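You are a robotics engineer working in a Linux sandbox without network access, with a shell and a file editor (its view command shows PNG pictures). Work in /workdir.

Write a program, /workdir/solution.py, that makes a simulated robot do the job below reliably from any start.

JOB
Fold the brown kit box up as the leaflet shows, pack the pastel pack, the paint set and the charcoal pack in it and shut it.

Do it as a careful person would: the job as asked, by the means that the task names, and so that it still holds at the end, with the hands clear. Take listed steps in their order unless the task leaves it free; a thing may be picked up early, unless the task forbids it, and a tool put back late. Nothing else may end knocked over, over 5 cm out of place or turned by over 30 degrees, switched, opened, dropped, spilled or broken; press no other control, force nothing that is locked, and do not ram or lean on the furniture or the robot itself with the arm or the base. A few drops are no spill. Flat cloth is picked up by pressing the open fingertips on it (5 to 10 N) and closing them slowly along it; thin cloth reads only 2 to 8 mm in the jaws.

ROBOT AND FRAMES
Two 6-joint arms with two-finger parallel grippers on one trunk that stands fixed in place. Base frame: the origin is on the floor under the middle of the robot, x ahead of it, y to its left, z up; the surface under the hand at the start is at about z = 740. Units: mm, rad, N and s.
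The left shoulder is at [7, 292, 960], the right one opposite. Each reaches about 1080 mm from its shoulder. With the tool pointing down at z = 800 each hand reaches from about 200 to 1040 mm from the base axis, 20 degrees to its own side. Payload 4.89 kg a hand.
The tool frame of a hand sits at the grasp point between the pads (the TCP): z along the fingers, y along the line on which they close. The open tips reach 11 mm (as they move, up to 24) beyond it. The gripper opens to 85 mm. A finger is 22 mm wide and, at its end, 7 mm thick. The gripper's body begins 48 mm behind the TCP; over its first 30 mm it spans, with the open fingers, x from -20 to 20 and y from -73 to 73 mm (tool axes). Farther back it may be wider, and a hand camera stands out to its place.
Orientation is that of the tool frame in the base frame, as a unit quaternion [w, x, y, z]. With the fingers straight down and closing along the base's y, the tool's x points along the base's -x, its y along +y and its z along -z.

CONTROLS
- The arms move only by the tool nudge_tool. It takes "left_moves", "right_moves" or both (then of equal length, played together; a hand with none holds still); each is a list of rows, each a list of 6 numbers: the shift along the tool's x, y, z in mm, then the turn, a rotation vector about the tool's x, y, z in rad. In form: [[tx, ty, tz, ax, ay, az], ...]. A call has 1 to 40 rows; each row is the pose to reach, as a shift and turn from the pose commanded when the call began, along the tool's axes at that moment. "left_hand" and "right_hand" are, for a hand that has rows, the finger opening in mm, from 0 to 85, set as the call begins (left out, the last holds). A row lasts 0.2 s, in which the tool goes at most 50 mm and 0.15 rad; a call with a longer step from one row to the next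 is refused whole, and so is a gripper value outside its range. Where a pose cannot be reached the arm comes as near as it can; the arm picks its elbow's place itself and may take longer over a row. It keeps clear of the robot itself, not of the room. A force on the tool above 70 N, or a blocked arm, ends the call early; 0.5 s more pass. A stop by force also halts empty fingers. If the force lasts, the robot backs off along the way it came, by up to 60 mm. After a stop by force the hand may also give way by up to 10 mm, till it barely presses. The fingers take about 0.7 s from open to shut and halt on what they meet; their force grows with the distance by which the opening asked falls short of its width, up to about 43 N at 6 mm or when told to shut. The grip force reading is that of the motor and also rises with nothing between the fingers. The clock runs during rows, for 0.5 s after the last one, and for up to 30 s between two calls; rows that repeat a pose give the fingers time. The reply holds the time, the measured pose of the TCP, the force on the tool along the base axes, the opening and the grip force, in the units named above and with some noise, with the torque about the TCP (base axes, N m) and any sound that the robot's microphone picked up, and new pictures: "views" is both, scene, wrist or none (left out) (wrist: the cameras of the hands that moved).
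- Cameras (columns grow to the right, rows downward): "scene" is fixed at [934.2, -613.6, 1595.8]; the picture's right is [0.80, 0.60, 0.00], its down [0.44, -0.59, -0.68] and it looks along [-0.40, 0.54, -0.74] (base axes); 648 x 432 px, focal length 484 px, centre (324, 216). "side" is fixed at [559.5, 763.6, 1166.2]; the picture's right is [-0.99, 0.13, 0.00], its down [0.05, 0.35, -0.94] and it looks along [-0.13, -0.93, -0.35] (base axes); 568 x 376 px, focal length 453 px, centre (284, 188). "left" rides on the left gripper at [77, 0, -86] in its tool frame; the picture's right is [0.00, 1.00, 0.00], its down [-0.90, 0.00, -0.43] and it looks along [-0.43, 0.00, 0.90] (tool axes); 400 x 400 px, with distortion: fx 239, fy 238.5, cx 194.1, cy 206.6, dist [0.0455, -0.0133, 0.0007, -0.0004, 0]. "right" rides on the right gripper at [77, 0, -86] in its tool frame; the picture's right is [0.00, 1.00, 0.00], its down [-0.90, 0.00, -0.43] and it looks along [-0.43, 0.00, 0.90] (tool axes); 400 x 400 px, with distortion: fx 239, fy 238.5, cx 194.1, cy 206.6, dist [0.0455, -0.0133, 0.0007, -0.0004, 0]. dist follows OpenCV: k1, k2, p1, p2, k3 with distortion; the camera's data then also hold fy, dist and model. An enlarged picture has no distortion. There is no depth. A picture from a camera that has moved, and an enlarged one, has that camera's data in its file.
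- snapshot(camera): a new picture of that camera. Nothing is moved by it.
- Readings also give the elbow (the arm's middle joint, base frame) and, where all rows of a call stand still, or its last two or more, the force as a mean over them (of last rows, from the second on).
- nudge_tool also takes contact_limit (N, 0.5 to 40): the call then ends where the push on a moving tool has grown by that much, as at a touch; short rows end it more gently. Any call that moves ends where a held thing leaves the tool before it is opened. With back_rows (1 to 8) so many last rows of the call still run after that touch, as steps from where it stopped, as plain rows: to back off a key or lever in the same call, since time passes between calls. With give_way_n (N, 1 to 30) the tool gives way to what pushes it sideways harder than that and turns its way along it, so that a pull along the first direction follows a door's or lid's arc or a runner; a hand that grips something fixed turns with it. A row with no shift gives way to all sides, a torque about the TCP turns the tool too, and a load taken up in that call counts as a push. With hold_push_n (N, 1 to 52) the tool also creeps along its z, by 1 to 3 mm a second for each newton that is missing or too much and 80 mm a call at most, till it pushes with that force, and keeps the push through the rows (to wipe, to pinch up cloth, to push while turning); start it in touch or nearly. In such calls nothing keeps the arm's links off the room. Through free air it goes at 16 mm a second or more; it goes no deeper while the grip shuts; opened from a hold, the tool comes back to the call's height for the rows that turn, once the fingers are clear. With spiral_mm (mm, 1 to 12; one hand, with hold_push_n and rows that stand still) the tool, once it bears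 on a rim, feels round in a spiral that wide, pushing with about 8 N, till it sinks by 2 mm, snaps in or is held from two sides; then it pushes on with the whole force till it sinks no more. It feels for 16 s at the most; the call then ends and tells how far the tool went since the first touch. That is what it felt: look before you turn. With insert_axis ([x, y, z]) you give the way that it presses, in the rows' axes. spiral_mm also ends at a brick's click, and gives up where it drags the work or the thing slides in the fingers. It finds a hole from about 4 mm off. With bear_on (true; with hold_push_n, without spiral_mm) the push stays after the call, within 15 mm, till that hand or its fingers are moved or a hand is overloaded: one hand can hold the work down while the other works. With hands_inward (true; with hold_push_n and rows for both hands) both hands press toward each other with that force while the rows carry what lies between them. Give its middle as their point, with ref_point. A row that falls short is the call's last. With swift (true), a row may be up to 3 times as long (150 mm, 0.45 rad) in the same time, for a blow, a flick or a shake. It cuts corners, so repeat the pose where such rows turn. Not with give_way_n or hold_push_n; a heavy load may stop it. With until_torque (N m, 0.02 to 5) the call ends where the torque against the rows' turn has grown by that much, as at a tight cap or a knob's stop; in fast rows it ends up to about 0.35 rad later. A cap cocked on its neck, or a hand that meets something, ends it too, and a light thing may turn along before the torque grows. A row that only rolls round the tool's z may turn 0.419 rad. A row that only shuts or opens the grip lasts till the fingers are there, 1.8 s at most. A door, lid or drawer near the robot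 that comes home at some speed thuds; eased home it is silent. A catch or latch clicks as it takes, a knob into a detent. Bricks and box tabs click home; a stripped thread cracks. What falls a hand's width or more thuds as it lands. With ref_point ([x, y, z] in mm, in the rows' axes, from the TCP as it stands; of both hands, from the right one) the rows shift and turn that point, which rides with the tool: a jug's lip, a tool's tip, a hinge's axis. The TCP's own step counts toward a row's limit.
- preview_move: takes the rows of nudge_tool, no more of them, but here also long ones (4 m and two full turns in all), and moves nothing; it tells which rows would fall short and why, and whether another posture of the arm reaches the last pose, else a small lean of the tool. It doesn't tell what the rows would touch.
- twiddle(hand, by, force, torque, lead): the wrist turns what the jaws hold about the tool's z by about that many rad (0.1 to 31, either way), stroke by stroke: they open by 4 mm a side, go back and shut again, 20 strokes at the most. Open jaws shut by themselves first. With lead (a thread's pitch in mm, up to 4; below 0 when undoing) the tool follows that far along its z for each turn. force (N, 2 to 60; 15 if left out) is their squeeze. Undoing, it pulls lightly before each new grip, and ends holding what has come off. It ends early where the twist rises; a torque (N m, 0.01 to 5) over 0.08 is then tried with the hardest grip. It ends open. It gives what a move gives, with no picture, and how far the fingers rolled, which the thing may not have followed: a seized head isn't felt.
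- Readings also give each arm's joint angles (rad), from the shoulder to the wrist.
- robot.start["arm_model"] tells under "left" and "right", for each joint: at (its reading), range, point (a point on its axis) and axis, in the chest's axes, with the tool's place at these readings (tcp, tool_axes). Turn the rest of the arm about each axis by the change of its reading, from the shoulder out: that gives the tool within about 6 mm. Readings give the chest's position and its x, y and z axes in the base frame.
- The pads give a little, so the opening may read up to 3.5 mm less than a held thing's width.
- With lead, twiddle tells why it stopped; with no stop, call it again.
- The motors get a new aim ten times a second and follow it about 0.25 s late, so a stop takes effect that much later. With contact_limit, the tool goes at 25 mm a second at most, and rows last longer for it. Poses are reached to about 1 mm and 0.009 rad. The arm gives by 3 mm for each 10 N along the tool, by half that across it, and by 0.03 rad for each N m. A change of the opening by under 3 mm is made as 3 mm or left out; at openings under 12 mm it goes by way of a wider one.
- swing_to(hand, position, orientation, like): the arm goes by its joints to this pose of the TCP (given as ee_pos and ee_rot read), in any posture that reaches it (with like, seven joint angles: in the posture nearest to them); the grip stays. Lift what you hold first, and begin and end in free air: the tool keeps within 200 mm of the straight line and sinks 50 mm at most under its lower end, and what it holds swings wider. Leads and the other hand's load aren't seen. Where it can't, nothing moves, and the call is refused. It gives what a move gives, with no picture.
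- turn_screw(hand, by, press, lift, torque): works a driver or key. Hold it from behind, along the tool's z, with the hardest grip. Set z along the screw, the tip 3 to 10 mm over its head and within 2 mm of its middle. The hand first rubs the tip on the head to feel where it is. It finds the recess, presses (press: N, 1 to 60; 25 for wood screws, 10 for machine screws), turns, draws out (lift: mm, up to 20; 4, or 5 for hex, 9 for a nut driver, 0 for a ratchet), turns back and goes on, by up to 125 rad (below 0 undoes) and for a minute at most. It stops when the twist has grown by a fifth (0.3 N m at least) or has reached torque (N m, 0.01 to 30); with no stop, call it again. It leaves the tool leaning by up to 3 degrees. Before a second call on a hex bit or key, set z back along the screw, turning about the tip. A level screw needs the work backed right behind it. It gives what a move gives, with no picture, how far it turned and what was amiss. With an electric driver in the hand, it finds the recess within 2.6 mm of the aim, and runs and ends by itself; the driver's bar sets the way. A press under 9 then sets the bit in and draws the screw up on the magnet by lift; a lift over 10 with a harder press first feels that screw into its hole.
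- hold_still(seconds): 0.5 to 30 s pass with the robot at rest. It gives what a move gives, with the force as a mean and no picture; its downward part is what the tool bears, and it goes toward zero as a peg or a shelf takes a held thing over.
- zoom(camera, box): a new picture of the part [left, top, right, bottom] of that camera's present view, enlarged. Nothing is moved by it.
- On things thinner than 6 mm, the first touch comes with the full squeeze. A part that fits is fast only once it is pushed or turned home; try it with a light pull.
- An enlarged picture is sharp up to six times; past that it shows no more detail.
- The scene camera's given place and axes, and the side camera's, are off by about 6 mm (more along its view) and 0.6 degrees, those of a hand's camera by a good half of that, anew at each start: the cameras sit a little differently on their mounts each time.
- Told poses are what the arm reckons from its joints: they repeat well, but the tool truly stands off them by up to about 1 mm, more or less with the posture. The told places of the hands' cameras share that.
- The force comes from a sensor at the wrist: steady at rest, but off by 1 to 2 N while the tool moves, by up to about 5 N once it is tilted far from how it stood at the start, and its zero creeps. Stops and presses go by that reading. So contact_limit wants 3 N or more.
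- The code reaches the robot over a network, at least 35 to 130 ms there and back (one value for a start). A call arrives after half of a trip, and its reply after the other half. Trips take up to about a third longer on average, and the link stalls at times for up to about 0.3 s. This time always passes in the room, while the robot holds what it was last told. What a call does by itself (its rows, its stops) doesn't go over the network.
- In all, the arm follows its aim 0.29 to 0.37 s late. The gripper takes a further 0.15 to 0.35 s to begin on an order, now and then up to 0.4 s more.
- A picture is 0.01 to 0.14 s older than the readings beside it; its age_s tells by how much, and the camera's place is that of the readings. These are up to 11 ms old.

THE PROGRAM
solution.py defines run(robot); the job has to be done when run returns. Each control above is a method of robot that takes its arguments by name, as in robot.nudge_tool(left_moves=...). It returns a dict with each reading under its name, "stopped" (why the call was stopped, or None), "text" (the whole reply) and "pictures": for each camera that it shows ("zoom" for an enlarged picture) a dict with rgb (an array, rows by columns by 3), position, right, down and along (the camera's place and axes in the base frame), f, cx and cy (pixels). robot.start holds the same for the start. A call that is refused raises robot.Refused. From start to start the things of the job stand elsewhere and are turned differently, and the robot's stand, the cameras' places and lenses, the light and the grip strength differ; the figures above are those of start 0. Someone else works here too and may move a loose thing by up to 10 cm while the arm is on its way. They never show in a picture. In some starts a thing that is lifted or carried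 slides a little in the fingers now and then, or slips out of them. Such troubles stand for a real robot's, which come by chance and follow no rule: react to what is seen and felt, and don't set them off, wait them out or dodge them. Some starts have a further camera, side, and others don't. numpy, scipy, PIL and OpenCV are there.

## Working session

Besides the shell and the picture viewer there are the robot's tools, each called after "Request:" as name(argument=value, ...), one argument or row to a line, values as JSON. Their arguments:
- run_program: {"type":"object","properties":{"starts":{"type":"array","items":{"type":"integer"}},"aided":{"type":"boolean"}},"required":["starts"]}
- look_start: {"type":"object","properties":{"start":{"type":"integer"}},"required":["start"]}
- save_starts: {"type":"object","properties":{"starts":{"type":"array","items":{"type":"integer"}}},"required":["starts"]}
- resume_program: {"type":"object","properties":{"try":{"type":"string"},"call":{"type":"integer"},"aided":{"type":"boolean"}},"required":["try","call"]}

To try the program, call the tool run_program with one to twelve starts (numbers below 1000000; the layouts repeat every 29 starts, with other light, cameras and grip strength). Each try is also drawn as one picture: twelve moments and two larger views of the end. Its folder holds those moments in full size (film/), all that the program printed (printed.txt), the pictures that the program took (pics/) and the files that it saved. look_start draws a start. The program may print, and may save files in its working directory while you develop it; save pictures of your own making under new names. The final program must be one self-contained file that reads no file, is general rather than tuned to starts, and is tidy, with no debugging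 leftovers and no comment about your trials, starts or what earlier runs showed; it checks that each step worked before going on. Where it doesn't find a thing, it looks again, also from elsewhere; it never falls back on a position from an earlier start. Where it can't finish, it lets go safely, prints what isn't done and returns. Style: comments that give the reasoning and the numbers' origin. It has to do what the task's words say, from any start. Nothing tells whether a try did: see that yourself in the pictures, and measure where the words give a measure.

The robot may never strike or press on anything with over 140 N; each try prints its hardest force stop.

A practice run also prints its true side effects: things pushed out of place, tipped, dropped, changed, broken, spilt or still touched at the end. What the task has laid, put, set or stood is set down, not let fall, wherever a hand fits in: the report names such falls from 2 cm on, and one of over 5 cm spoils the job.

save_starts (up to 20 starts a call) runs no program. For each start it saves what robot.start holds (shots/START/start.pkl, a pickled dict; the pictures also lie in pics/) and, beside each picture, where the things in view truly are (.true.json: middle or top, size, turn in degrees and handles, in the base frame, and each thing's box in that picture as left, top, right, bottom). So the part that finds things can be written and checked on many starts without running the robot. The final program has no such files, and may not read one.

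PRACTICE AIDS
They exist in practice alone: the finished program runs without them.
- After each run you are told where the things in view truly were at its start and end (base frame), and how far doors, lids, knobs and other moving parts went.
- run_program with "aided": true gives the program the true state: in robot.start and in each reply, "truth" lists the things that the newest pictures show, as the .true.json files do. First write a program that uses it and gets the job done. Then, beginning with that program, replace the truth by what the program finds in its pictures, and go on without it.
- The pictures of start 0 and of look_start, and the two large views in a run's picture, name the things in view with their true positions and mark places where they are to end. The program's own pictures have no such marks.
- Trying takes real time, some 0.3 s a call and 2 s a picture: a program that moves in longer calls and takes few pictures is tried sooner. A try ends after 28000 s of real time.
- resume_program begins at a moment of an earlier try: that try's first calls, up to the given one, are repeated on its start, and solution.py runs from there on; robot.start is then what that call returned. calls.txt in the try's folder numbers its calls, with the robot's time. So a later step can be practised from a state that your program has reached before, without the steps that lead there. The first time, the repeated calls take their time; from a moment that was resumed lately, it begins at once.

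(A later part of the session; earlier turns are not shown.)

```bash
            self.park(hand)
        return views

    def survey(self):
        """Find the blank, and use its known outline to find how each camera sits on its hand."""
        box = self.box
        views = [View(name, data) for name, data in self.robot.start["pictures"].items()]
        for _ in range(3):
            search(box, views, (480, 0), 300, np.arange(-180, 180, 5.0))
            views = []
            for hand, s in SIGN.items():
                self.park(OTHER[hand])
                # Opposite headings part the camera's offset from the blank's place, and unlike
                # distances part its offset from its turn.
                for target, distance, tilt, azimuth in (((0, 260 * s, 0), 450, 8, 90 * s), ((55, 0, 0), 330, 20, 90 * s),
                                                        ((0, 60 * s, 0), 240, 25, 90 * s), ((0, 0, 0), 300, 8, 180),
                                                        ((55, 0, 0), 330, 10, -90 * s)):
                    views.append(self.look(hand, target, distance, tilt, azimuth))
            self.park("right")
            search(box, views, (box["x"], box["y"]), 130, box["yaw"] + np.arange(-30, 31, 2.0))
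            refine(box, views, POSE, spans=(10, 6))
            refine(box, views, POSE, self.mounts)
            if min(agreement(box, [view]) for i, view in enumerate(views) if i % 5) > 0.6:
                break
            self.mounts = {hand: np.zeros(6) for hand in HANDS}
            views = self.sweep_table()
        else:
            raise Unfinished("the kit box was not found")
        self.overviews = views
        for pack in self.packs:
            if not self.spot_pack(pack, views, (box["x"], box["y"]), 450):
                self.find_pack(pack)

    def read_box(self, views, scans=(), free=(), margin=2.0):
        """Fit the box to new pictures: try each list of guesses in scans, then fit the free hinges."""
        box, before = self.box, dict(self.box.state)
        for moved in (False, True):
            if moved:       # someone may have shifted it by up to 100 mm
                box.state.update(before)
                for reach, turns in ((130, np.arange(-45, 46, 5.0)), (30, np.arange(-6, 7, 2.0))):
                    search(box, views, (box["x"], box["y"]), reach, box["yaw"] + turns)
            refine(box, views, POSE, spans=(8, 4) if moved else (5,))
            for guesses in scans:
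                scan(box, views, guesses, margin)
            refine(box, views, POSE + list(free), spans=(2 + margin, 3, 2))
            if agreement(box, views) > 0.6:
                break
        else:
            box.state.update(before)
            raise Setback("the box is not as expected")
        for pack in self.loose:
            self.spot_pack(pack, views)
        if self.holder and np.linalg.norm(self.tip(self.holder[0])[:2] - self.holder[1]) > 12:
            raise Setback("the box is not under the holding finger as planned")

    def spot_pack(self, pack, views, middle=None, reach=130):
        """Update a pack's pose if these pictures show it, at its last place or within reach of middle."""
        before = dict(pack.state)
        for moved in (True,) if middle else (False, True):
            if moved:
                pack.state.update(before)
                search(pack, views, middle or (pack["x"], pack["y"]), reach, np.arange(0, 180, 10.0))
            refine(pack, views, POSE, spans=(8, 4, 2))
            if agreement(pack, views) > 0.45:
                return True
        pack.state.update(before)
        return False

    def find_pack(self, pack):
        """Look for a pack from near, from other sides (it may shine), and then all over the table."""
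        for _ in range(2):
            for distance, tilt, aside in ((260, 8, 0), (300, 25, 45), (420, 8, -30)):
                if pack["x"]:
                    place = self.box.to_own([pack["x"], pack["y"], TABLE])
                    hand = "left" if place[1] > 0 else "right"
                    self.park(OTHER[hand])
                    if self.spot_pack(pack, [self.look(hand, place, distance, tilt, (90 + aside) * SIGN[hand])]):
                        return hand
            self.spot_pack(pack, self.sweep_table(), (480, 0), 520)
        raise Unfinished(f"the {pack.name} was not found")

    # ---- trying and trying again

    def achieve(self, what, look, done, act, hold=None):
        """Look, and act till done() holds."""
        for attempt in range(self.TRIES + 1):
            try:
                if hold:
                    self.hold(*hold)
                look()
                if done():
                    return
                if attempt < self.TRIES:
                    act()
            except Setback as setback:
                print(f"{what}: {setback}")
                self.recover()
        raise Unfinished(what)

    def recover(self):
        """Take the hands off the work and find the box again, from both sides."""
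        for _ in range(2):
            try:
                self.hands_off()
                views = []
                for hand, s in SIGN.items():
                    views.append(self.look(hand, (30, 40 * s, 30), 400, 20))
                    self.park(hand)
                return self.read_box(views)
            except Setback:
                pass

    def hands_off(self):
        if self.carrying:
            self.put_aside(*self.carrying)
        # The holder leaves last, so that the other hand cannot take the card along.
        for hand in sorted(HANDS, key=lambda hand: bool(self.holder) and self.holder[0] == hand):
            arm = self.arms[hand]
            if 1.5 < arm.gap < 12:
                arm.grip(arm.gap + 20)
            self.park(hand)

    # ---- folding

    def hold(self, hand, spot, lean, push=25):
        """Hold the card down with a closed fingertip, the wrist leaning out of the other's way."""
        if self.holder == (hand, spot):
            return
        self.park(OTHER[hand])
        arm = self.arms[hand]
        above, near = (self.pose((*spot, z), 90 * SIGN[hand], lean) for z in (70, 10))
        self.travel(hand, [[above, near]], gap=0)
        arm.feel([near])
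        arm.move([near] * 8, hold_push_n=push, bear_on=True, insert_axis=(-UP @ near[1]).tolist())
        arm.aim = arm.pose[0] - 0.3 * push * UP, near[1]        # the arm gives 0.3 mm for each newton
        self.holder = hand, spot
        if arm.force[2] < push / 2:
            raise Setback("the finger does not bear on the card")

    def fold(self, hand, crease, out, length, start, peak, dwell, facing=None, radius=38):
        """Fold a panel that leaves the point crease on the heading out from the angle start to peak.

        A finger cannot get under a flat panel. It stands on the table, pushes against the cut
        edge and rises: the rubber (friction about 1.2) takes the edge along. From 40 degrees on
        it slides down the panel's back to the given radius and pushes it over.
        """
        arm, outward, facing = self.arms[hand], heading(out), out if facing is None else facing
        x = -FINGER if facing == out else FINGER
        crease = np.array([*crease, 0.0])
        floor, bite, twist = 0.0, 2.0, 0

        def tip(distance, z):
            # Leaning 2 degrees inward puts the edge of the tip that meets the card lowest.
            return self.pose(crease + distance * outward + z * UP, facing + twist, -2 * outward, x)

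        def arc(a, off=0.0, low=0.0):
            if a <= 90:
                push = np.interp(a, [35, 55], [bite, -CARD / 2])
                return tip(length * cos(a) - push + off, floor - low + length * sin(a) - (length - radius) * ramp(a, 40, 90))
            z = radius * sin(a) + CARD / 2 * (1 - cos(a)) + 1.2 * ramp(a, 150, 180)
            return tip(radius * cos(a) + CARD / 2 * sin(a), floor + z)

        start = 0.0 if start < 4 else min(start, 90)
        if start < 40:
            self.make_room([self.box.to_base(np.c_[patch(crease + (length + 18) * outward, out, 26, 26), [0] * 4])])
        ways, twists = [], (0, 6, -6, 12, -12)      # a slight twist gets the wrist off its roll limit
        for twist in twists:
            ways.append([tip(length * cos(start) + 8, length * sin(start) + 25)] + [arc(a) for a in (start, 90, peak)])
        twist = twists[self.travel(hand, ways, gap=0)]
        if start >= 40:
            arm.feel([arc(start, 8)])
        else:
            edge, level = length * cos(start), length * sin(start) - 3
            arm.feel([tip(edge + 6, max(level, 5))] * 3)
            idle = arm.force
            if not start:
                touched = arm.move([tip(edge + 6, -6)], 2, touch=4)
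                floor = self.tip(hand, x)[2]
                if not touched or abs(floor) > 3:
                    raise Setback("the finger did not land on the table")
                level = floor - 0.6
            arm.move([tip(edge + 6, level), tip(edge + 4, level)] + [tip(edge - bite, level)] * 3, 2)
            # 6 N on the edge is twice what lifting takes; the table's friction comes on top.
            while bite < 7.5:
                force = arm.force - idle
                if force @ turn(UP, self.box["yaw"]) @ outward > 6 + max(force[2], 0):
                    break
                bite += 0.8
                arm.move([tip(edge - bite, level)] * 3)
            if not start:       # squashing the tip on the table seats the edge higher on the rubber
                arm.move([tip(edge - bite, floor - z) for z in (3, 6, 6, 3, 0)])
        low = 3 * bool(start)
        arm.move([arc(a, low=low * ramp(a, 90, 60)) for a in np.arange(start, min(peak, 60), 3)]
                 + [arc(a) for a in np.arange(max(start, 60), peak, 5)] + [arc(peak)] * 2)
        arm.wait(dwell)
        arm.move([arc(a) for a in np.arange(peak, 0.55 * peak - 15, -8)] + [arc(min(0.55 * peak - 15, 90), 6)])

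    def unfold(self, hand, crease, out, length, start, goal):
        """Push a panel that was folded too far back from the inside; half of that push stays."""
        arm, outward, z = self.arms[hand], heading(out), 0.55 * length
        least = start - 2 * (start - goal) - 3

        def tip(distance, z):
            return self.pose(np.array([*crease, z]) + distance * outward, out, x=FINGER)

        inside = min(length * cos(start), 0) - 7
        end = z / np.tan(np.radians(least)) if least < 90 else length * cos(least)
        self.travel(hand, [[tip(inside, length + 15), tip(end, z)]], gap=0)
        arm.feel([tip(inside, z)])
        arm.move([tip(end - CARD / 2, z)], 3)
        arm.wait(5)
        arm.move([tip(inside, z)], 4)

    def next_peak(self, hinge, first, goal):
        """A crease keeps about 0.6 of any further bend. One that stayed low had slipped off the finger."""
        now = self.box[hinge]
        if hinge not in self.peaks:
            self.peaks[hinge] = first
        elif now > goal - 25:
            self.peaks[hinge] = min(self.peaks[hinge] + (goal - now) / 0.6, 178)
        return self.peaks[hinge]

    def set_panel(self, hand, hinge, crease, length, window, first, dwell, look, hold, **how):
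        """Fold a panel till it rests within a window of angles."""
        out, goal = self.box.panels[hinge][2], np.mean(window)

        def act():
            if self.box[hinge] > goal:
                self.unfold(hand, crease, out, length, self.box[hinge], goal)
            else:
                self.fold(hand, crease, out, length, self.box[hinge], self.next_peak(hinge, first, goal), dwell, **how)
            self.box.state[hinge] = goal

        self.achieve(f"folding the {hinge}", look, lambda: window[0] <= self.box[hinge] <= window[1], act, hold)

    def look_at(self, hand, target, *hinges, free=()):
        """A look for achieve that measures these hinges, each anywhere from flat to 150 degrees."""
        return lambda: self.read_box([self.look(hand, target)], [angles(h, 0, 150) for h in hinges], hinges + free)

    def side_hold(self, hand):
        return OTHER[hand], (0, -35 * SIGN[hand]), (0, -22 * SIGN[hand])

    def raise_side(self, hand):
        """Just short of upright: past 90 degrees the ears would dig into the floor as they swing."""
        s, side = SIGN[hand], f"{hand} side"
        self.set_panel(hand, side, (0, SIDE_V * s), SIDE_LEN, (78, 88), 144, 15,
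                       self.look_at(hand, (0, 65 * s, 25), side), self.side_hold(hand))

    def turn_ears(self, hand):
        s, side = SIGN[hand], f"{hand} side"
        ears = {-1: f"{hand} front ear", 1: f"{hand} back ear"}
        for e, ear in ears.items():
            self.achieve(f"folding the {ear}", self.look_at(hand, (0, 65 * s, 25), ear, free=(side,)),
                         lambda: self.box[ear] > 76, lambda: self.turn_ear(hand, e, ear), self.side_hold(hand))
        if self.box[side] < 85:
            self.square_side(hand)

    def turn_ear(self, hand, e, ear):
        """Sweep an ear round, low down, where pushing it hardly bends the side that it hangs on."""
        arm, s = self.arms[hand], SIGN[hand]
        corners = np.array([(a * FINGER, b * y, -z) for y, z in ((6, 0), (13, 6)) for a in (1, -1) for b in (1, -1)])

        def sweep(a, off=0.0, up=0.0):
            along, behind = np.array([e * cos(a), -s * sin(a), 0]), np.array([e * sin(a), s * cos(a), 0])
            facing = 90 * s - e * s * np.interp(a, [0, 45, 135, 180], [0, 40, -40, 0])
            # The wrist leans away from the ear, so that only the tip touches it.
            lean = np.interp(a, [0, 90, 180], [14, 10, 14]) * behind[0], 13 * behind[1]
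            tips = corners @ attitude(facing, lean).T
            # The ear's lower edge rises as it passes the middle, since the side leans outward.
            z = 5 + up + np.interp(a, [0, 60, 100, 135, 160], [0, 7, 8, 2, 0]) - tips[:, 2].min()
            point = [e * EAR_U, s * 87, z] + 44 * along + (CARD / 2 + off - (tips @ behind).min()) * behind
            return self.pose(point, facing, lean)

        start, peak = max(self.box[ear] - 10, 0), self.next_peak(ear, 146, 86)
        self.travel(hand, [[sweep(start, 16, 55), sweep(start, 16), sweep(45), sweep(135), sweep(peak)]], gap=0)
        arm.feel([sweep(start, 16)])
        self.box.state[ear] = 86.0
        arm.feel([sweep(a) for a in np.linspace(start, peak, 26)], 40, 10)
        arm.wait(6)
        arm.move([sweep(a) for a in np.arange(peak, 59, -8)])

    def square_side(self, hand):
        """Turning the ears lets the side sag; pushed upright, it keeps half of the way."""
        arm, s = self.arms[hand], SIGN[hand]
        above, beside, upright = (self.pose((0, v * s, z), 90 * s, (0, 8 * s), -FINGER)
                                  for v, z in ((104, 70), (104, 32), (SIDE_V + 0.3, 32)))
        self.travel(hand, [[above, beside, upright]], gap=0)
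        arm.move([beside, beside, upright], 4, touch=4)
        arm.wait(5)
        arm.move([beside], 5)
        self.box.state[f"{hand} side"] = (self.box[f"{hand} side"] + 90) / 2

    def close_front(self):
        """Front wall up, inner wall rolled over the ears, tabs clicked into the floor."""
        box, hand = self.box, self.front_hand
        hold = OTHER[hand], (25, 0), (25, 0), 28

        def look():
            views = [self.look(hand, (-85, 45 * SIGN[hand], 25))]
            coarse = [{"front": f, **roll_angles(t)} for f in range(0, 95, 6) for t in range(0, 181, 10)]
            self.read_box(views, [coarse], ("front", "inner"), 3.5)

        def rolled():
            return box["top"] + box["inner"]

        def act():
            if box["front"] > 30 and rolled() > 70:
                self.roll_in(hand)
            elif rolled() > 70:
                # The creased inner wall makes a blunt edge, by which the front wall is lifted.
                self.fold(hand, (FRONT_U, 0), 180, 58.4, box["front"], 84, 8, facing=0, radius=54)
                box.state["front"] = 42.0
            else:
                # The inner wall is creased while it lies flat: in the air there is nothing to bend it against.
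                self.fold(hand, (INNER_U + 0.9, 0), 180, WALL, rolled(), 178, 4, facing=0)
                box.state.update(roll_angles(100))

        self.achieve("locking the front wall", look, lambda: box["front"] > 84 and rolled() > 160, act, hold)

    def roll_in(self, hand):
        """One finger stands the front wall up, the other rolls the inner wall down behind it."""
        box, arm, s = self.box, self.arms[hand], SIGN[hand]

        def jaws(u, z, gap, lean):
            """The outer finger's tip at (u, z), the wrist leaning toward the robot."""
            return self.pose((u, 45 * s, z), 90 * s, (-lean, s * lean / 5), y=-s * gap / 2, gap=gap)

        def behind_wall(a, off=0.0, up=0.0):
            """The outer finger 7 mm over the corner of the wall at angle a."""
            u, _, z = [FRONT_U, 0, CARD / 2] + 55 * rising(180 - a) - (2 + off) * rising(25) + (up - 7) * rising(115)
            return jaws(u, z, 76, 25)

        start, face = min(box["front"], 75), FRONT_U - 1.8
        self.travel(hand, [[behind_wall(start, 9, 45), behind_wall(start, 9), jaws(face, 20, 6, 0)]], gap=76)
        arm.feel([behind_wall(start, 9)])
        arm.feel([behind_wall(a) for a in np.linspace(start, 81, 8)], 4, 10)
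        # The wall must not pass upright, or it would push the ears under the inner wall. So the
        # outer finger stays in place: the hand shifts first and closes after, step by step.
        for gap in (64, 54, 44, 36):
            arm.move([jaws(face - 2.5, 46, gap, 25)], 4)
            arm.grip(gap)
        arm.feel([jaws(face, 44, 36, 12), jaws(face, 42, 36, 0)], 4, 14, spin=0.04)
        # The inner finger keeps to a circle of about 34 mm around the wall's top.
        for gap, z in ((30, 34), (24, 27), (18, 23), (12, 21), (6, 20)):
            arm.feel([jaws(face, z, gap, 0)], 3, 15)
            arm.grip(gap)
        self.click_tabs(OTHER[hand])
        arm.grip(20)
        box.state.update(front=90.0, **roll_angles(180))
        self.arms[OTHER[hand]].lift(self.height)
        arm.lift(self.height)
        self.park(OTHER[hand])

    def click_tabs(self, hand):
        """Press on the wall's top, over a tab, till both click (at about 30 N; the robot stops at 70)."""
        arm, s = self.arms[hand], SIGN[hand]

        def over(z):
            return self.pose((FRONT_U + 2.2, 45 * s, z), 90 * s, (0, 10 * s))

        self.travel(hand, [[over(75), over(45)]], gap=0, height=90)
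        arm.feel([over(66)])
        for z in range(58, 36, -2):
            arm.move([over(z)] * 2)
            if "click" in arm.reply["text"] or arm.force[2] > 50:
                break

    # ---- the lid

    def pinch_front(self, hand):
        """Take hold of the locked front wall, which is 6.3 mm thick."""
        arm, s = self.arms[hand], SIGN[hand]
        place, rot = self.pose((FRONT_U + 2.4, 35 * s, 24), 90 * s, (0, 25 * s))
        self.park(OTHER[hand])
        self.travel(hand, [[(place - 50 * rot[:, 2], rot), (place, rot)]], gap=30)
        arm.feel([(place, rot)])
        arm.grip(2)
        if not 4 < arm.gap < 9:
            raise Setback("the front wall is not between the fingers")

    def let_go(self, hand, gap):
        arm = self.arms[hand]
        arm.grip(gap)
        place, rot = arm.aim
        arm.move([(place - 50 * rot[:, 2], rot)], 15)

    def draw_back(self):
        """Draw the box 40 mm into the room that the front wall left, to make way for a hand at the flap."""
        box, hand = self.box, self.front_hand
        goal = box.to_base((-40, 0, 0))

        def to_go():
            return float(np.clip(-box.to_own(goal)[0], 0, 40))

        def act():
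            shift = -to_go() * heading(box["yaw"])
            self.make_room(list(box.outlines() + shift))
            self.pinch_front(hand)
            place, rot = self.arms[hand].aim
            self.arms[hand].feel([(place + shift, rot)], 5, 8)
            box.state.update(x=box["x"] + shift[0], y=box["y"] + shift[1])
            self.let_go(hand, 30)

        self.park(OTHER[hand])
        self.achieve("drawing the box back", self.look_at(hand, (40, 50 * SIGN[hand], 25)), lambda: to_go() < 10, act)

    def crease_lid(self):
        """Flap and wings are creased while the lid still lies on the table, which backs it."""
        hand = OTHER[self.front_hand]
        s = SIGN[hand]
        # The flap has to stay well short of square: its springing out is what holds the lid shut.
        self.set_panel(hand, "flap", (FLAP_U, 0), FLAP_LEN, (50, 85), 115, 2, self.look_at(hand, (200, 50 * s, 15), "flap"),
                       (OTHER[hand], (142, 0), (0, -35 * s)), facing=180, radius=34)
        # Wings short of square would land on the side walls; past 103 degrees, on the packs.
        for hand in (hand, OTHER[hand]):
            s, wing = SIGN[hand], f"{hand} wing"
            self.set_panel(hand, wing, (185, WING_V * s), WING_LEN, (92, 101), 165, 6,
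                           self.look_at(hand, (170, 65 * s, 20), wing, free=("flap",)),
                           (OTHER[hand], (180, -35 * s), (0, -22 * s)), radius=34)

    def lid_corner(self, back, lid, v):
        """The flap's crease, with the back wall and the lid at these angles."""
        return [BACK_U, v, CARD / 2] + WALL * rising(back) + LID_LEN * rising(back + lid)

    def look_at_lid(self):
        views = []
        for hand, s in SIGN.items():
            self.park(OTHER[hand])
            views.append(self.look(hand, (50, 40 * s, 50), 370, 28))
        self.park("right")
        coarse = [{"back": b, "lid": a} for b in range(0, 95, 6) for a in range(0, 97, 6) if a < b + 25]
        self.read_box(views, [coarse, angles("flap", 0, 110, 5)], ("back", "lid", "flap"), 5.0)

    def raise_lid(self):
        """Pull the lid up by its flap till the back wall is upright; it settles at about 40 degrees."""
        hand = OTHER[self.front_hand]
        box, arm, s = self.box, self.arms[hand], SIGN[hand]

        def by_flap(back, lid):
            lean = np.clip(back + lid - 30, 0, 35)
            return self.pose(self.lid_corner(back, lid, 35 * s) + 22 * rising(90 + lean), 90 * s, (-lean, 0))

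        def swing(low, high):
            # With the lid 20 degrees ahead, pulling on it turns the back wall and does not just stretch the two.
            return [by_flap(b, np.interp(b, [0, 15], [8, 20])) for b in np.linspace(low, high, 16)]

        def act():
            self.pinch_front(OTHER[hand])
            place, rot = by_flap(box["back"], box["lid"])
            self.travel(hand, [[(place - 50 * rot[:, 2], rot), (place, rot), by_flap(88, 20)]], gap=70)
            arm.feel([(place, rot)])
            arm.grip(0)
            if not 0.8 < arm.gap < 4:
                raise Setback("the flap is not between the fingers")
            self.height = 245.0         # lid and flap upright stand 221
            arm.move(swing(box["back"], 88), 8)
            arm.wait(15)
            arm.move(swing(88, 35), 10)
            self.let_go(hand, 60)
            self.let_go(OTHER[hand], 30)
            box.state.update(back=39.0, lid=11.0, flap=48.0)
            self.hands_off()

        self.hands_off()
        self.achieve("raising the lid", self.look_at_lid, lambda: box["back"] > 25, act)

    def shut(self):
        box = self.box
        self.achieve("shutting the lid", self.look_at_lid,
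                     lambda: box["back"] > 80 and box["back"] + box["lid"] > 174, self.tuck_lid)

    def tuck_lid(self):
        """One hand brings the lid over and guides the flap in; the other is a stop behind the back wall."""
        box, hand = self.box, self.front_hand
        arm, stop, s = self.arms[hand], self.arms[OTHER[hand]], SIGN[hand]
        v, aside = 10 * s, 12 * s
        hinge = np.array([BACK_U, v, WALL + CARD / 2])

        def behind_lid(back, lid, off=0.0, below=20.0):
            point = self.lid_corner(back, lid, v) - below * rising(max(back + lid, 90)) + [CARD / 2 + off, 0, 0]
            return self.pose(point, 180, (0, aside), FINGER)

        def on_flap(angle, radius, lean):
            return self.pose(hinge + radius * rising(angle), 180, (lean, aside), -FINGER)

        def on_lid(z):
            return self.pose((-44, v, z), 180, (0, aside / 2), -FINGER)

        def backstop(u, z, facing):
            lean = (25, -30 * s)
            corner = attitude(facing, lean) @ [-FINGER, 0, 0]
            return self.pose(np.array([u, 0, z]) - corner, facing, lean)

        # Pushed at its top, the lid brings the back wall up with far less force than slides the box.
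        path = [(box["back"], box["lid"])]
        path += [(b, a) for b, a in ((63, 14), (77, 16), (86, 22), (90, 28)) if b + a > sum(path[0]) + 5]
        self.travel(hand, [[behind_lid(*path[0], 35, -50), behind_lid(*path[0], 35), on_flap(178, 117, -10)]], gap=0)
        arm.feel([behind_lid(*path[0], 35)], 8)
        arm.feel([behind_lid(*p) for p in path], 8, 10)
        box.state.update(back=path[-1][0], lid=path[-1][1])

        facings = [-f * s for f in (15, 25, 35, 5)]
        ways = [[backstop(150, 110, f), backstop(110, 42, f), backstop(BACK_U + 2, 40, f)] for f in facings]
        way = ways[self.travel(stop.name, ways, gap=0, height=150)]
        stop.feel(way[1:], 5, 6)

        # Over the corner onto the flap, which is then bent inward while it is drawn down. The last
        # radius keeps the finger, and the flap's tip with it, 7 mm inside the front wall.
        arm.feel([behind_lid(*path[-1], 0, -4)], 6, 12)
        arm.feel([on_flap(*p) for p in ((125, 141, 22), (140, 134, 5), (152, 124, -5), (162, 118, -10),
                                        (170, 117, -10), (178, 117.5, -10))], 6, 14)
        place, rot = arm.aim
        away = heading(box["yaw"] + 180)
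        arm.move([(place + 15 * away + 3 * UP, rot), (place + 20 * away + 70 * UP, rot), on_lid(125)], 12)
        arm.move([on_lid(RIM - 5)], 3, touch=18)
        arm.wait(20)
        place, rot = stop.aim
        stop.move([(place - 40 * away + 15 * UP, rot)], 8)
        arm.move([on_lid(100)], 5)
        box.state.update(back=90.0, lid=90.0, flap=90.0)
        self.hands_off()

    # ---- the packs

    def make_room(self, outlines):
        """Put aside each pack that lies on the card or within these outlines."""
        def in_the_way(pack):
            return min(clearance(pack.outlines()[0], o) for o in outlines + list(self.box.outlines())) < 4

        if any(map(in_the_way, self.loose)):
            self.hands_off()
            for pack in filter(in_the_way, self.loose):
                self.put_aside(self.pick_up(pack), pack)
            raise Setback("a pack had to be moved aside")

    def pick_up(self, pack):
        """Grip a pack across its width, by its upper 10 mm, and lift it over the walls' height."""
        box, hand = self.box, self.find_pack(pack)
        arm, opening, closed = self.arms[hand], pack.width + 18, pack.width - 2.5
        neighbours = [other for other in self.loose if other is not pack]

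        def grasp(flip, along, up=0.0):
            point = box.to_own(pack.to_base((along, 0, pack.height + CARD / 2 - 10 + up)))
            return self.pose(point, pack["yaw"] + flip - box["yaw"], gap=closed)

        def room(along):
            # Each finger is 13 mm thick, 6 mm above its tip.
            fingers = patch(pack.to_base((along, 0, 0)), pack["yaw"], 2 * FINGER, opening + 26)
            return min([clearance(fingers, other.outlines()[0]) for other in neighbours] + [3])

        along = max((0, 12, -12, 24, -24), key=room)
        lid = box.to_base((150, 0, 0))      # the camera stands out 100 mm: keep it away from the lid
        flips = sorted((0, 180), key=lambda f: heading(pack["yaw"] + f) @ (lid - pack.to_base((0, 0, 0))))
        flip = flips[self.travel(hand, [[grasp(f, along, 70), grasp(f, along)] for f in flips], opening, 125)]
        before = pack.to_base((40, 0, 0))
        self.spot_pack(pack, [self.picture(hand)])
        if np.linalg.norm(pack.to_base((40, 0, 0)) - before) > 6:
            raise Setback(f"the {pack.name} has been moved")
        arm.feel([grasp(flip, along, 25), grasp(flip, along)], 5, 4)
        arm.grip(closed)        # 2.5 mm under its width gives 10 to 20 N, enough for 100 g
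        if not closed + 0.7 < arm.gap < pack.width + 3:
            arm.grip(opening)
            raise Setback(f"the {pack.name} is not between the fingers")
        self.carrying = hand, pack
        self.grasp_offset = along * (1 if flip == 0 else -1)
        arm.lift(85)
        self.check_grip(hand, pack)
        return hand

    def check_grip(self, hand, pack):
        if self.arms[hand].gap < pack.width - 1.8:
            self.carrying = None
            place = self.arms[hand].pose[0]
            pack.state.update(x=place[0], y=place[1])
            raise Setback(f"the {pack.name} slipped out of the fingers")

    def over(self, pack, u, v, z, facing=180):
        """The carrying hand's pose that has the pack's middle at (u, v) and its underside at z."""
        return self.pose((u, v, z + pack.height - 10), facing, x=-self.grasp_offset, gap=pack.width - 2.5)

    def set_down(self, hand, pack, u, v, z, facing=180):
        """Lower the pack till it touches or is at z, and let it go."""
        arm = self.arms[hand]
        arm.move([self.over(pack, u, v, z, facing)], 2, touch=3)
        arm.move([arm.pose] * 3, gap=pack.width + 3)
        self.carrying = None
        place = self.box.to_base((u, v, 0))
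        pack.state.update(x=place[0], y=place[1], yaw=self.box["yaw"] + facing)
        arm.lift(85)

    def put_aside(self, hand, pack):
        """Lay the pack on the nearest piece of bare table that no folding needs."""
        box, arm = self.box, self.arms[hand]
        here = box.to_own(arm.pose[0])

        def is_free(u, v):
            middle = box.to_base((u, v, 0))
            outline = patch(middle, box["yaw"], pack.length + 20, pack.width + 20)
            grid = box.to_base([[(u + a, v + b, 0) for a in np.linspace(-60, 60, 9)] for b in np.linspace(-40, 40, 7)])
            bare = np.max([view.read(view.table + view.likeness[pack.name], view.pixels(grid))
                           for view in self.overviews], axis=0)
            return bare.min() > 0.5 and all(clearance(outline, other.outlines()[0]) > 25
                                            for other in self.loose if other is not pack)

        # A finger folding a side or a wing reaches out to v = 172.
        spots = [(u, v * SIGN[hand]) for u in range(-60, 121, 20) for v in range(215, 376, 20)]
        spots.sort(key=lambda spot: (not is_free(*spot), np.linalg.norm(here[:2] - spot)))
        ways = [(u, v, f) for u, v in spots[:3] for f in (180, 0)]
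        u, v, facing = ways[self.travel(hand, [[self.over(pack, *w[:2], z, w[2]) for z in (30, 0)] for w in ways], height=85)]
        self.check_grip(hand, pack)
        arm.feel([self.over(pack, u, v, 6, facing)])
        self.set_down(hand, pack, u, v, -4, facing)

    def stow(self, pack, v, z):
        """Put a pack in the box, lengthwise from front to back, its middle at v."""
        box = self.box

        def place():
            return box.to_own(pack.outlines()[0])

        def look():
            hand = "left" if box.to_own([pack["x"], pack["y"], TABLE])[1] > 0 else "right"
            self.park(OTHER[hand])
            views = [self.look(hand, (0, 20 * SIGN[hand], 20), 340, 10)]
            self.read_box(views, free=("back", "lid"))

        def done():
            u, v, _ = place().T
            return u.min() > -56 and u.max() < 62 and np.abs(v).max() < 75

        def act():
            hand = self.pick_up(pack)
            arm, s = self.arms[hand], SIGN[hand]
            u0, v0, _ = box.to_own(arm.pose[0])
            # Round the front of the lid, not over it: a low carry makes for a short fall.
            if abs(v0) > SIDE_V:
                if u0 > 20 and abs(v0) < 190:
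                    arm.move([(box.to_base((u0, 190 * s, arm.aim[0][2] - TABLE)), arm.aim[1])], 20)
                self.travel(hand, [[self.over(pack, 2, 190 * s, 76)]], height=85)
            self.travel(hand, [[self.over(pack, 2, 0.85 * v, h) for h in (70, z)]], height=85)
            self.check_grip(hand, pack)
            arm.feel([self.over(pack, 2, 0.85 * v, 24)], 4, 4)
            arm.move([self.over(pack, 2, v, 22)], 3)
            self.set_down(hand, pack, 2, v, z)

        self.achieve(f"packing the {pack.name}", look, done, act)
        self.loose.remove(pack)

    def pack_all(self):
        """Side by side, 132 mm of packs in the 170 mm floor, clear of where the wings come down.

        The hand does not fit any lower than 8 mm over the floor: the fingers flare out 38 mm above
        their tips, against the side walls, and the last gap is too narrow for them.
        """
        pastel, paint, charcoal = self.packs
        self.stow(pastel, 69 - pastel.width / 2, CARD + 8)
        self.stow(paint, -69 + paint.width / 2, CARD + 8)
        inner = [self.box.to_own(p.outlines()[0])[:, 1] for p in (pastel, paint)]
        self.stow(charcoal, (inner[0].min() + inner[1].max()) / 2, CARD + 8)

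    def work(self):
        self.survey()
        for hand in HANDS:
            self.raise_side(hand)
        for hand in reversed(HANDS):
            self.turn_ears(hand)
        self.close_front()
        self.draw_back()
        self.crease_lid()
        self.raise_lid()
        self.pack_all()
        self.shut()
        self.hands_off()


EOF
cat > src/e_run.py <<'EOF'
def run(robot):
    job = Job(robot)
    try:
        job.work()
        print("The box is folded, packed and shut.")
    except (Unfinished, Setback, robot.Refused) as trouble:
        print(f"Not finished: {trouble}.")
        try:
            job.hands_off()
        except (Setback, robot.Refused):
            pass
EOF
python3 - <<'EOF'
import pickle,glob,re
S=set()
for f in glob.glob('/workdir/runs/*/printed.txt'):
    for m in re.findall(r"stopped in row \d+[^\]']*",open(f).read()): S.add(re.sub(r'\d+','N',m)[:170])
print('\n'.join(S))
EOF
```

```text
stopped in row N (right hand): the force on the tool passed its limit at N N (the readings are from after the stop); the commanded pose is now the measured one
stopped in row N (left hand): the force on the tool changed by as much as was asked; the commanded pose now lies on the row
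stopped in row N (left hand): the force on the tool changed by as much as w 
#N t=N.N l cmd[N.  N.  N.N
stopped in row N (left hand): the arm was blocked (forearm on something outside); the commanded pose is now the measured one 
#N t=N.N r cmd[ N. -N.  N.
stopped in row N (left hand): the held thing left the tool; the commanded pose is now the measured one
stopped in row N (left hand): the force on the tool passed its limit at N N (the readings are from after the stop); the commanded pose is now the measured one

stopped in row N (right hand): the force on the tool changed by as much as was asked; the commanded pose now lies on the row
stopped in row N (left hand): the force on the tool passed its limit at N N (the readings are from after the stop); the commanded pose is now the measured one
```

```bash
cd /workdir; ls; wc -l src/*; cat src/a_head.py
```

```text
arms.py
c1.py
c2.py
kin.py
lib0.py
lib1.py
lib2.py
lib3.py
lib4.py
mk.sh
mont.py
ortho.py
pics
pre.py
reach.py
runs
shots
solution.py
src
start0
t.py
t1.py
t2.py
t3.py
v
vt.py
zs.sh
  181 src/a_head.py
  237 src/b_vision.py
  127 src/c_arm.py
  774 src/d_job.py
   11 src/e_run.py
 1330 total
"""Fold the brown kit box, pack the three packs in it and shut it.

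The box is a model of hinged panels, fitted to the hand cameras' pictures after every step.
A panel is folded by one closed fingertip that follows its arc while the other hand holds the
card down. Card springs back, so each crease is taken well past its goal, then measured, and
corrected if need be.

Lengths are mm, angles degrees, forces N. The box frame has its origin on the table under the
middle of the box's floor, u toward the lid, v to the left of that, z up.
"""
import re

import cv2
import numpy as np
from scipy.optimize import least_squares
from scipy.spatial.distance import cdist
from scipy.spatial.transform import Rotation

TABLE = 740.0
UP = np.array([0.0, 0.0, 1.0])
HANDS = ("left", "right")
SIGN = {"left": 1, "right": -1}
OTHER = {"left": "right", "right": "left"}


class Setback(Exception):
    """A move did not go as planned: lift the hands, look again and try anew."""


class Unfinished(Exception):
    """The job cannot be taken any further."""


def sin(a):
    return np.sin(np.radians(a))


def cos(a):
    return np.cos(np.radians(a))


def heading(a):
    """The level unit vector at angle a from the first axis."""
    return np.array([cos(a), sin(a), 0.0])


def rising(a):
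    """The unit vector that rises at angle a from the first axis."""
    return np.array([cos(a), 0.0, sin(a)])


def turn(axis, a):
    """The rotation matrix about a unit axis."""
    x, y, z = axis
    k = np.array([[0, -z, y], [z, 0, -x], [-y, x, 0]])
    return np.eye(3) + sin(a) * k + (1 - cos(a)) * k @ k


def wrap(a, period=360.0):
    return (a + period / 2) % period - period / 2


def unit(vectors):
    return vectors / np.maximum(np.linalg.norm(vectors, axis=-1, keepdims=True), 1e-9)


def ramp(x, zero, one):
    return np.clip((x - zero) / (one - zero), 0, 1)


# ------------------------------------------------------------------------------ the things

# The kit's die cut, measured on a rectified picture of the flat blank.
CARD = 1.6                                  # thickness; the creases lie at half of it
SIDE_V, SIDE_LEN = 86.0, 53.3               # a side's crease, and its height
EAR_U = 62.4                                # the ears' creases on the sides
FRONT_U, BACK_U, WALL = -64.7, 64.6, 53.0   # front and back wall: creases and height
TOP_U, INNER_U, INNER_END = -117.7, -122.4, -174.5
LID_U, LID_LEN = BACK_U + WALL, 122.0
FLAP_U, FLAP_LEN = LID_U + LID_LEN, 46.0
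WING_V, WING_LEN = 82.6, 45.9
RIM = WALL + CARD                           # top of the folded walls


def mirrored(half):
    return half + [(u, -v) for u, v in reversed(half)]


def box_panels():
    """name: (parent, a point of its crease, the heading in which it leaves it, outline)."""
    panels = {
        "floor": (None, None, None, mirrored([(FRONT_U, SIDE_V), (BACK_U, SIDE_V)])),
        "front": ("floor", (FRONT_U, 0), 180, mirrored([(TOP_U, SIDE_V), (FRONT_U, SIDE_V)])),
        "top": ("front", (TOP_U, 0), 180, mirrored([(INNER_U, 84), (TOP_U, 84)])),
        # The outline takes in a third of the 2 mm tabs, their share of that edge.
        "inner": ("top", (INNER_U, 0), 180, mirrored([(INNER_END - 0.7, 81), (INNER_U, 84)])),
        "back": ("floor", (BACK_U, 0), 0, mirrored([(BACK_U, SIDE_V), (LID_U, SIDE_V)])),
        "lid": ("back", (LID_U, 0), 0, mirrored([(LID_U, WING_V), (FLAP_U, WING_V)])),
        "flap": ("lid", (FLAP_U, 0), 0, mirrored([(FLAP_U, 78.5), (FLAP_U + FLAP_LEN, 66.5)])),
    }
    rim, wing = SIDE_V + SIDE_LEN, WING_V + WING_LEN
    for hand, s in SIGN.items():
        def on_side(outline):
            return [(u, s * v) for u, v in outline]
        panels[f"{hand} side"] = ("floor", (0, s * SIDE_V), 90 * s, on_side(
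            [(-EAR_U, SIDE_V), (-EAR_U, rim), (EAR_U, rim), (EAR_U, SIDE_V)]))
        for end, e, tip in (("front", -1, -122.5), ("back", 1, 120.5)):
            panels[f"{hand} {end} ear"] = (f"{hand} side", (e * EAR_U, 0), 90 - 90 * e, on_side(
                [(e * EAR_U, 87.5), (e * EAR_U, 137.7), (tip - 20 * e, 137.7), (tip, 128), (tip, 87.5)]))
        panels[f"{hand} wing"] = ("lid", (0, s * WING_V), 90 * s, on_side(
            [(123, WING_V), (126.5, 95), (139, 109), (155, 120), (172.5, wing), (217, wing), (235, WING_V)]))
    return panels


class Thing:
    """Flat convex panels on hinges. state holds x, y, yaw and the angle of each hinge."""

    SPACING = 5.0       # between the points by which its edges are traced

    def __init__(self, name, panels, level, thickness):
        self.name, self.panels, self.level, self.thickness = name, panels, level, thickness
        self.state = dict.fromkeys(["x", "y", "yaw"] + list(panels)[1:], 0.0)
        most = max(len(p[3]) for p in panels.values())
        corners, samples = [], []
        for i, (*_, outline) in enumerate(panels.values()):
            ring = np.array([(u, v, 0.0) for u, v in outline])
            corners.append(ring[np.minimum(np.arange(most), len(ring) - 1)])
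            for a, b in zip(ring, np.roll(ring, -1, 0)):
                length = np.linalg.norm(b - a)
                along = (b - a) / length
                out = np.cross(along, UP)
                out *= np.sign(out @ (a - ring.mean(0)))
                n = int(length / self.SPACING)
                samples += [np.r_[i, a + (b - a) * (k + 0.5) / n, along, out] for k in range(n)]
        samples = np.array(samples)
        self.corners = np.array(corners)
        self.owner = samples[:, 0].astype(int)
        self.points, self.along, self.out = np.split(samples[:, 1:], 3, axis=1)

    def __getitem__(self, key):
        return self.state[key]

    def frames(self, state):
        """Rotation and shift from the flat layout to the base frame, for each panel."""
        found = {}
        for name, (parent, crease, leaves, _) in self.panels.items():
            if parent is None:
                found[name] = turn(UP, state["yaw"]), np.array([state["x"], state["y"], TABLE + self.level])
            else:
                rot, shift = found[parent]
                bent, pivot = rot @ turn(heading(leaves - 90), state[name]), np.array([*crease, 0.0])
                found[name] = bent, shift + rot @ pivot - bent @ pivot
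        return tuple(map(np.array, zip(*found.values())))

    def outlines(self, state=None):
        rot, shift = self.frames(state or self.state)
        return np.einsum("fij,fkj->fki", rot, self.corners) + shift[:, None]

    def to_base(self, points):
        return np.asarray(points, float) @ turn(UP, self["yaw"]).T + [self["x"], self["y"], TABLE]

    def to_own(self, points):
        return (np.asarray(points, float) - [self["x"], self["y"], TABLE]) @ turn(UP, self["yaw"])


class Pack(Thing):
    """A top with four sides that hang from it."""

    def __init__(self, name, length, width, height):
        a, b, h = length / 2, width / 2, height
        panels = {"top": (None, None, None, mirrored([(-a, b), (a, b)]))}
        for s in (1, -1):
            panels[f"end {s}"] = ("top", (s * a, 0), 90 - 90 * s, mirrored([(s * a, b), (s * (a + h), b)]))
            panels[f"side {s}"] = ("top", (0, s * b), 90 * s,
                                   [(-a, s * b), (-a, s * (b + h)), (a, s * (b + h)), (a, s * b)])
        # It lies on the table or on the card: half way between the two is within 1 mm of either.
        super().__init__(name, panels, height + CARD / 2, 0.0)
        self.state.update(dict.fromkeys(list(panels)[1:], -90.0))
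        self.length, self.width, self.height = length, width, height
```

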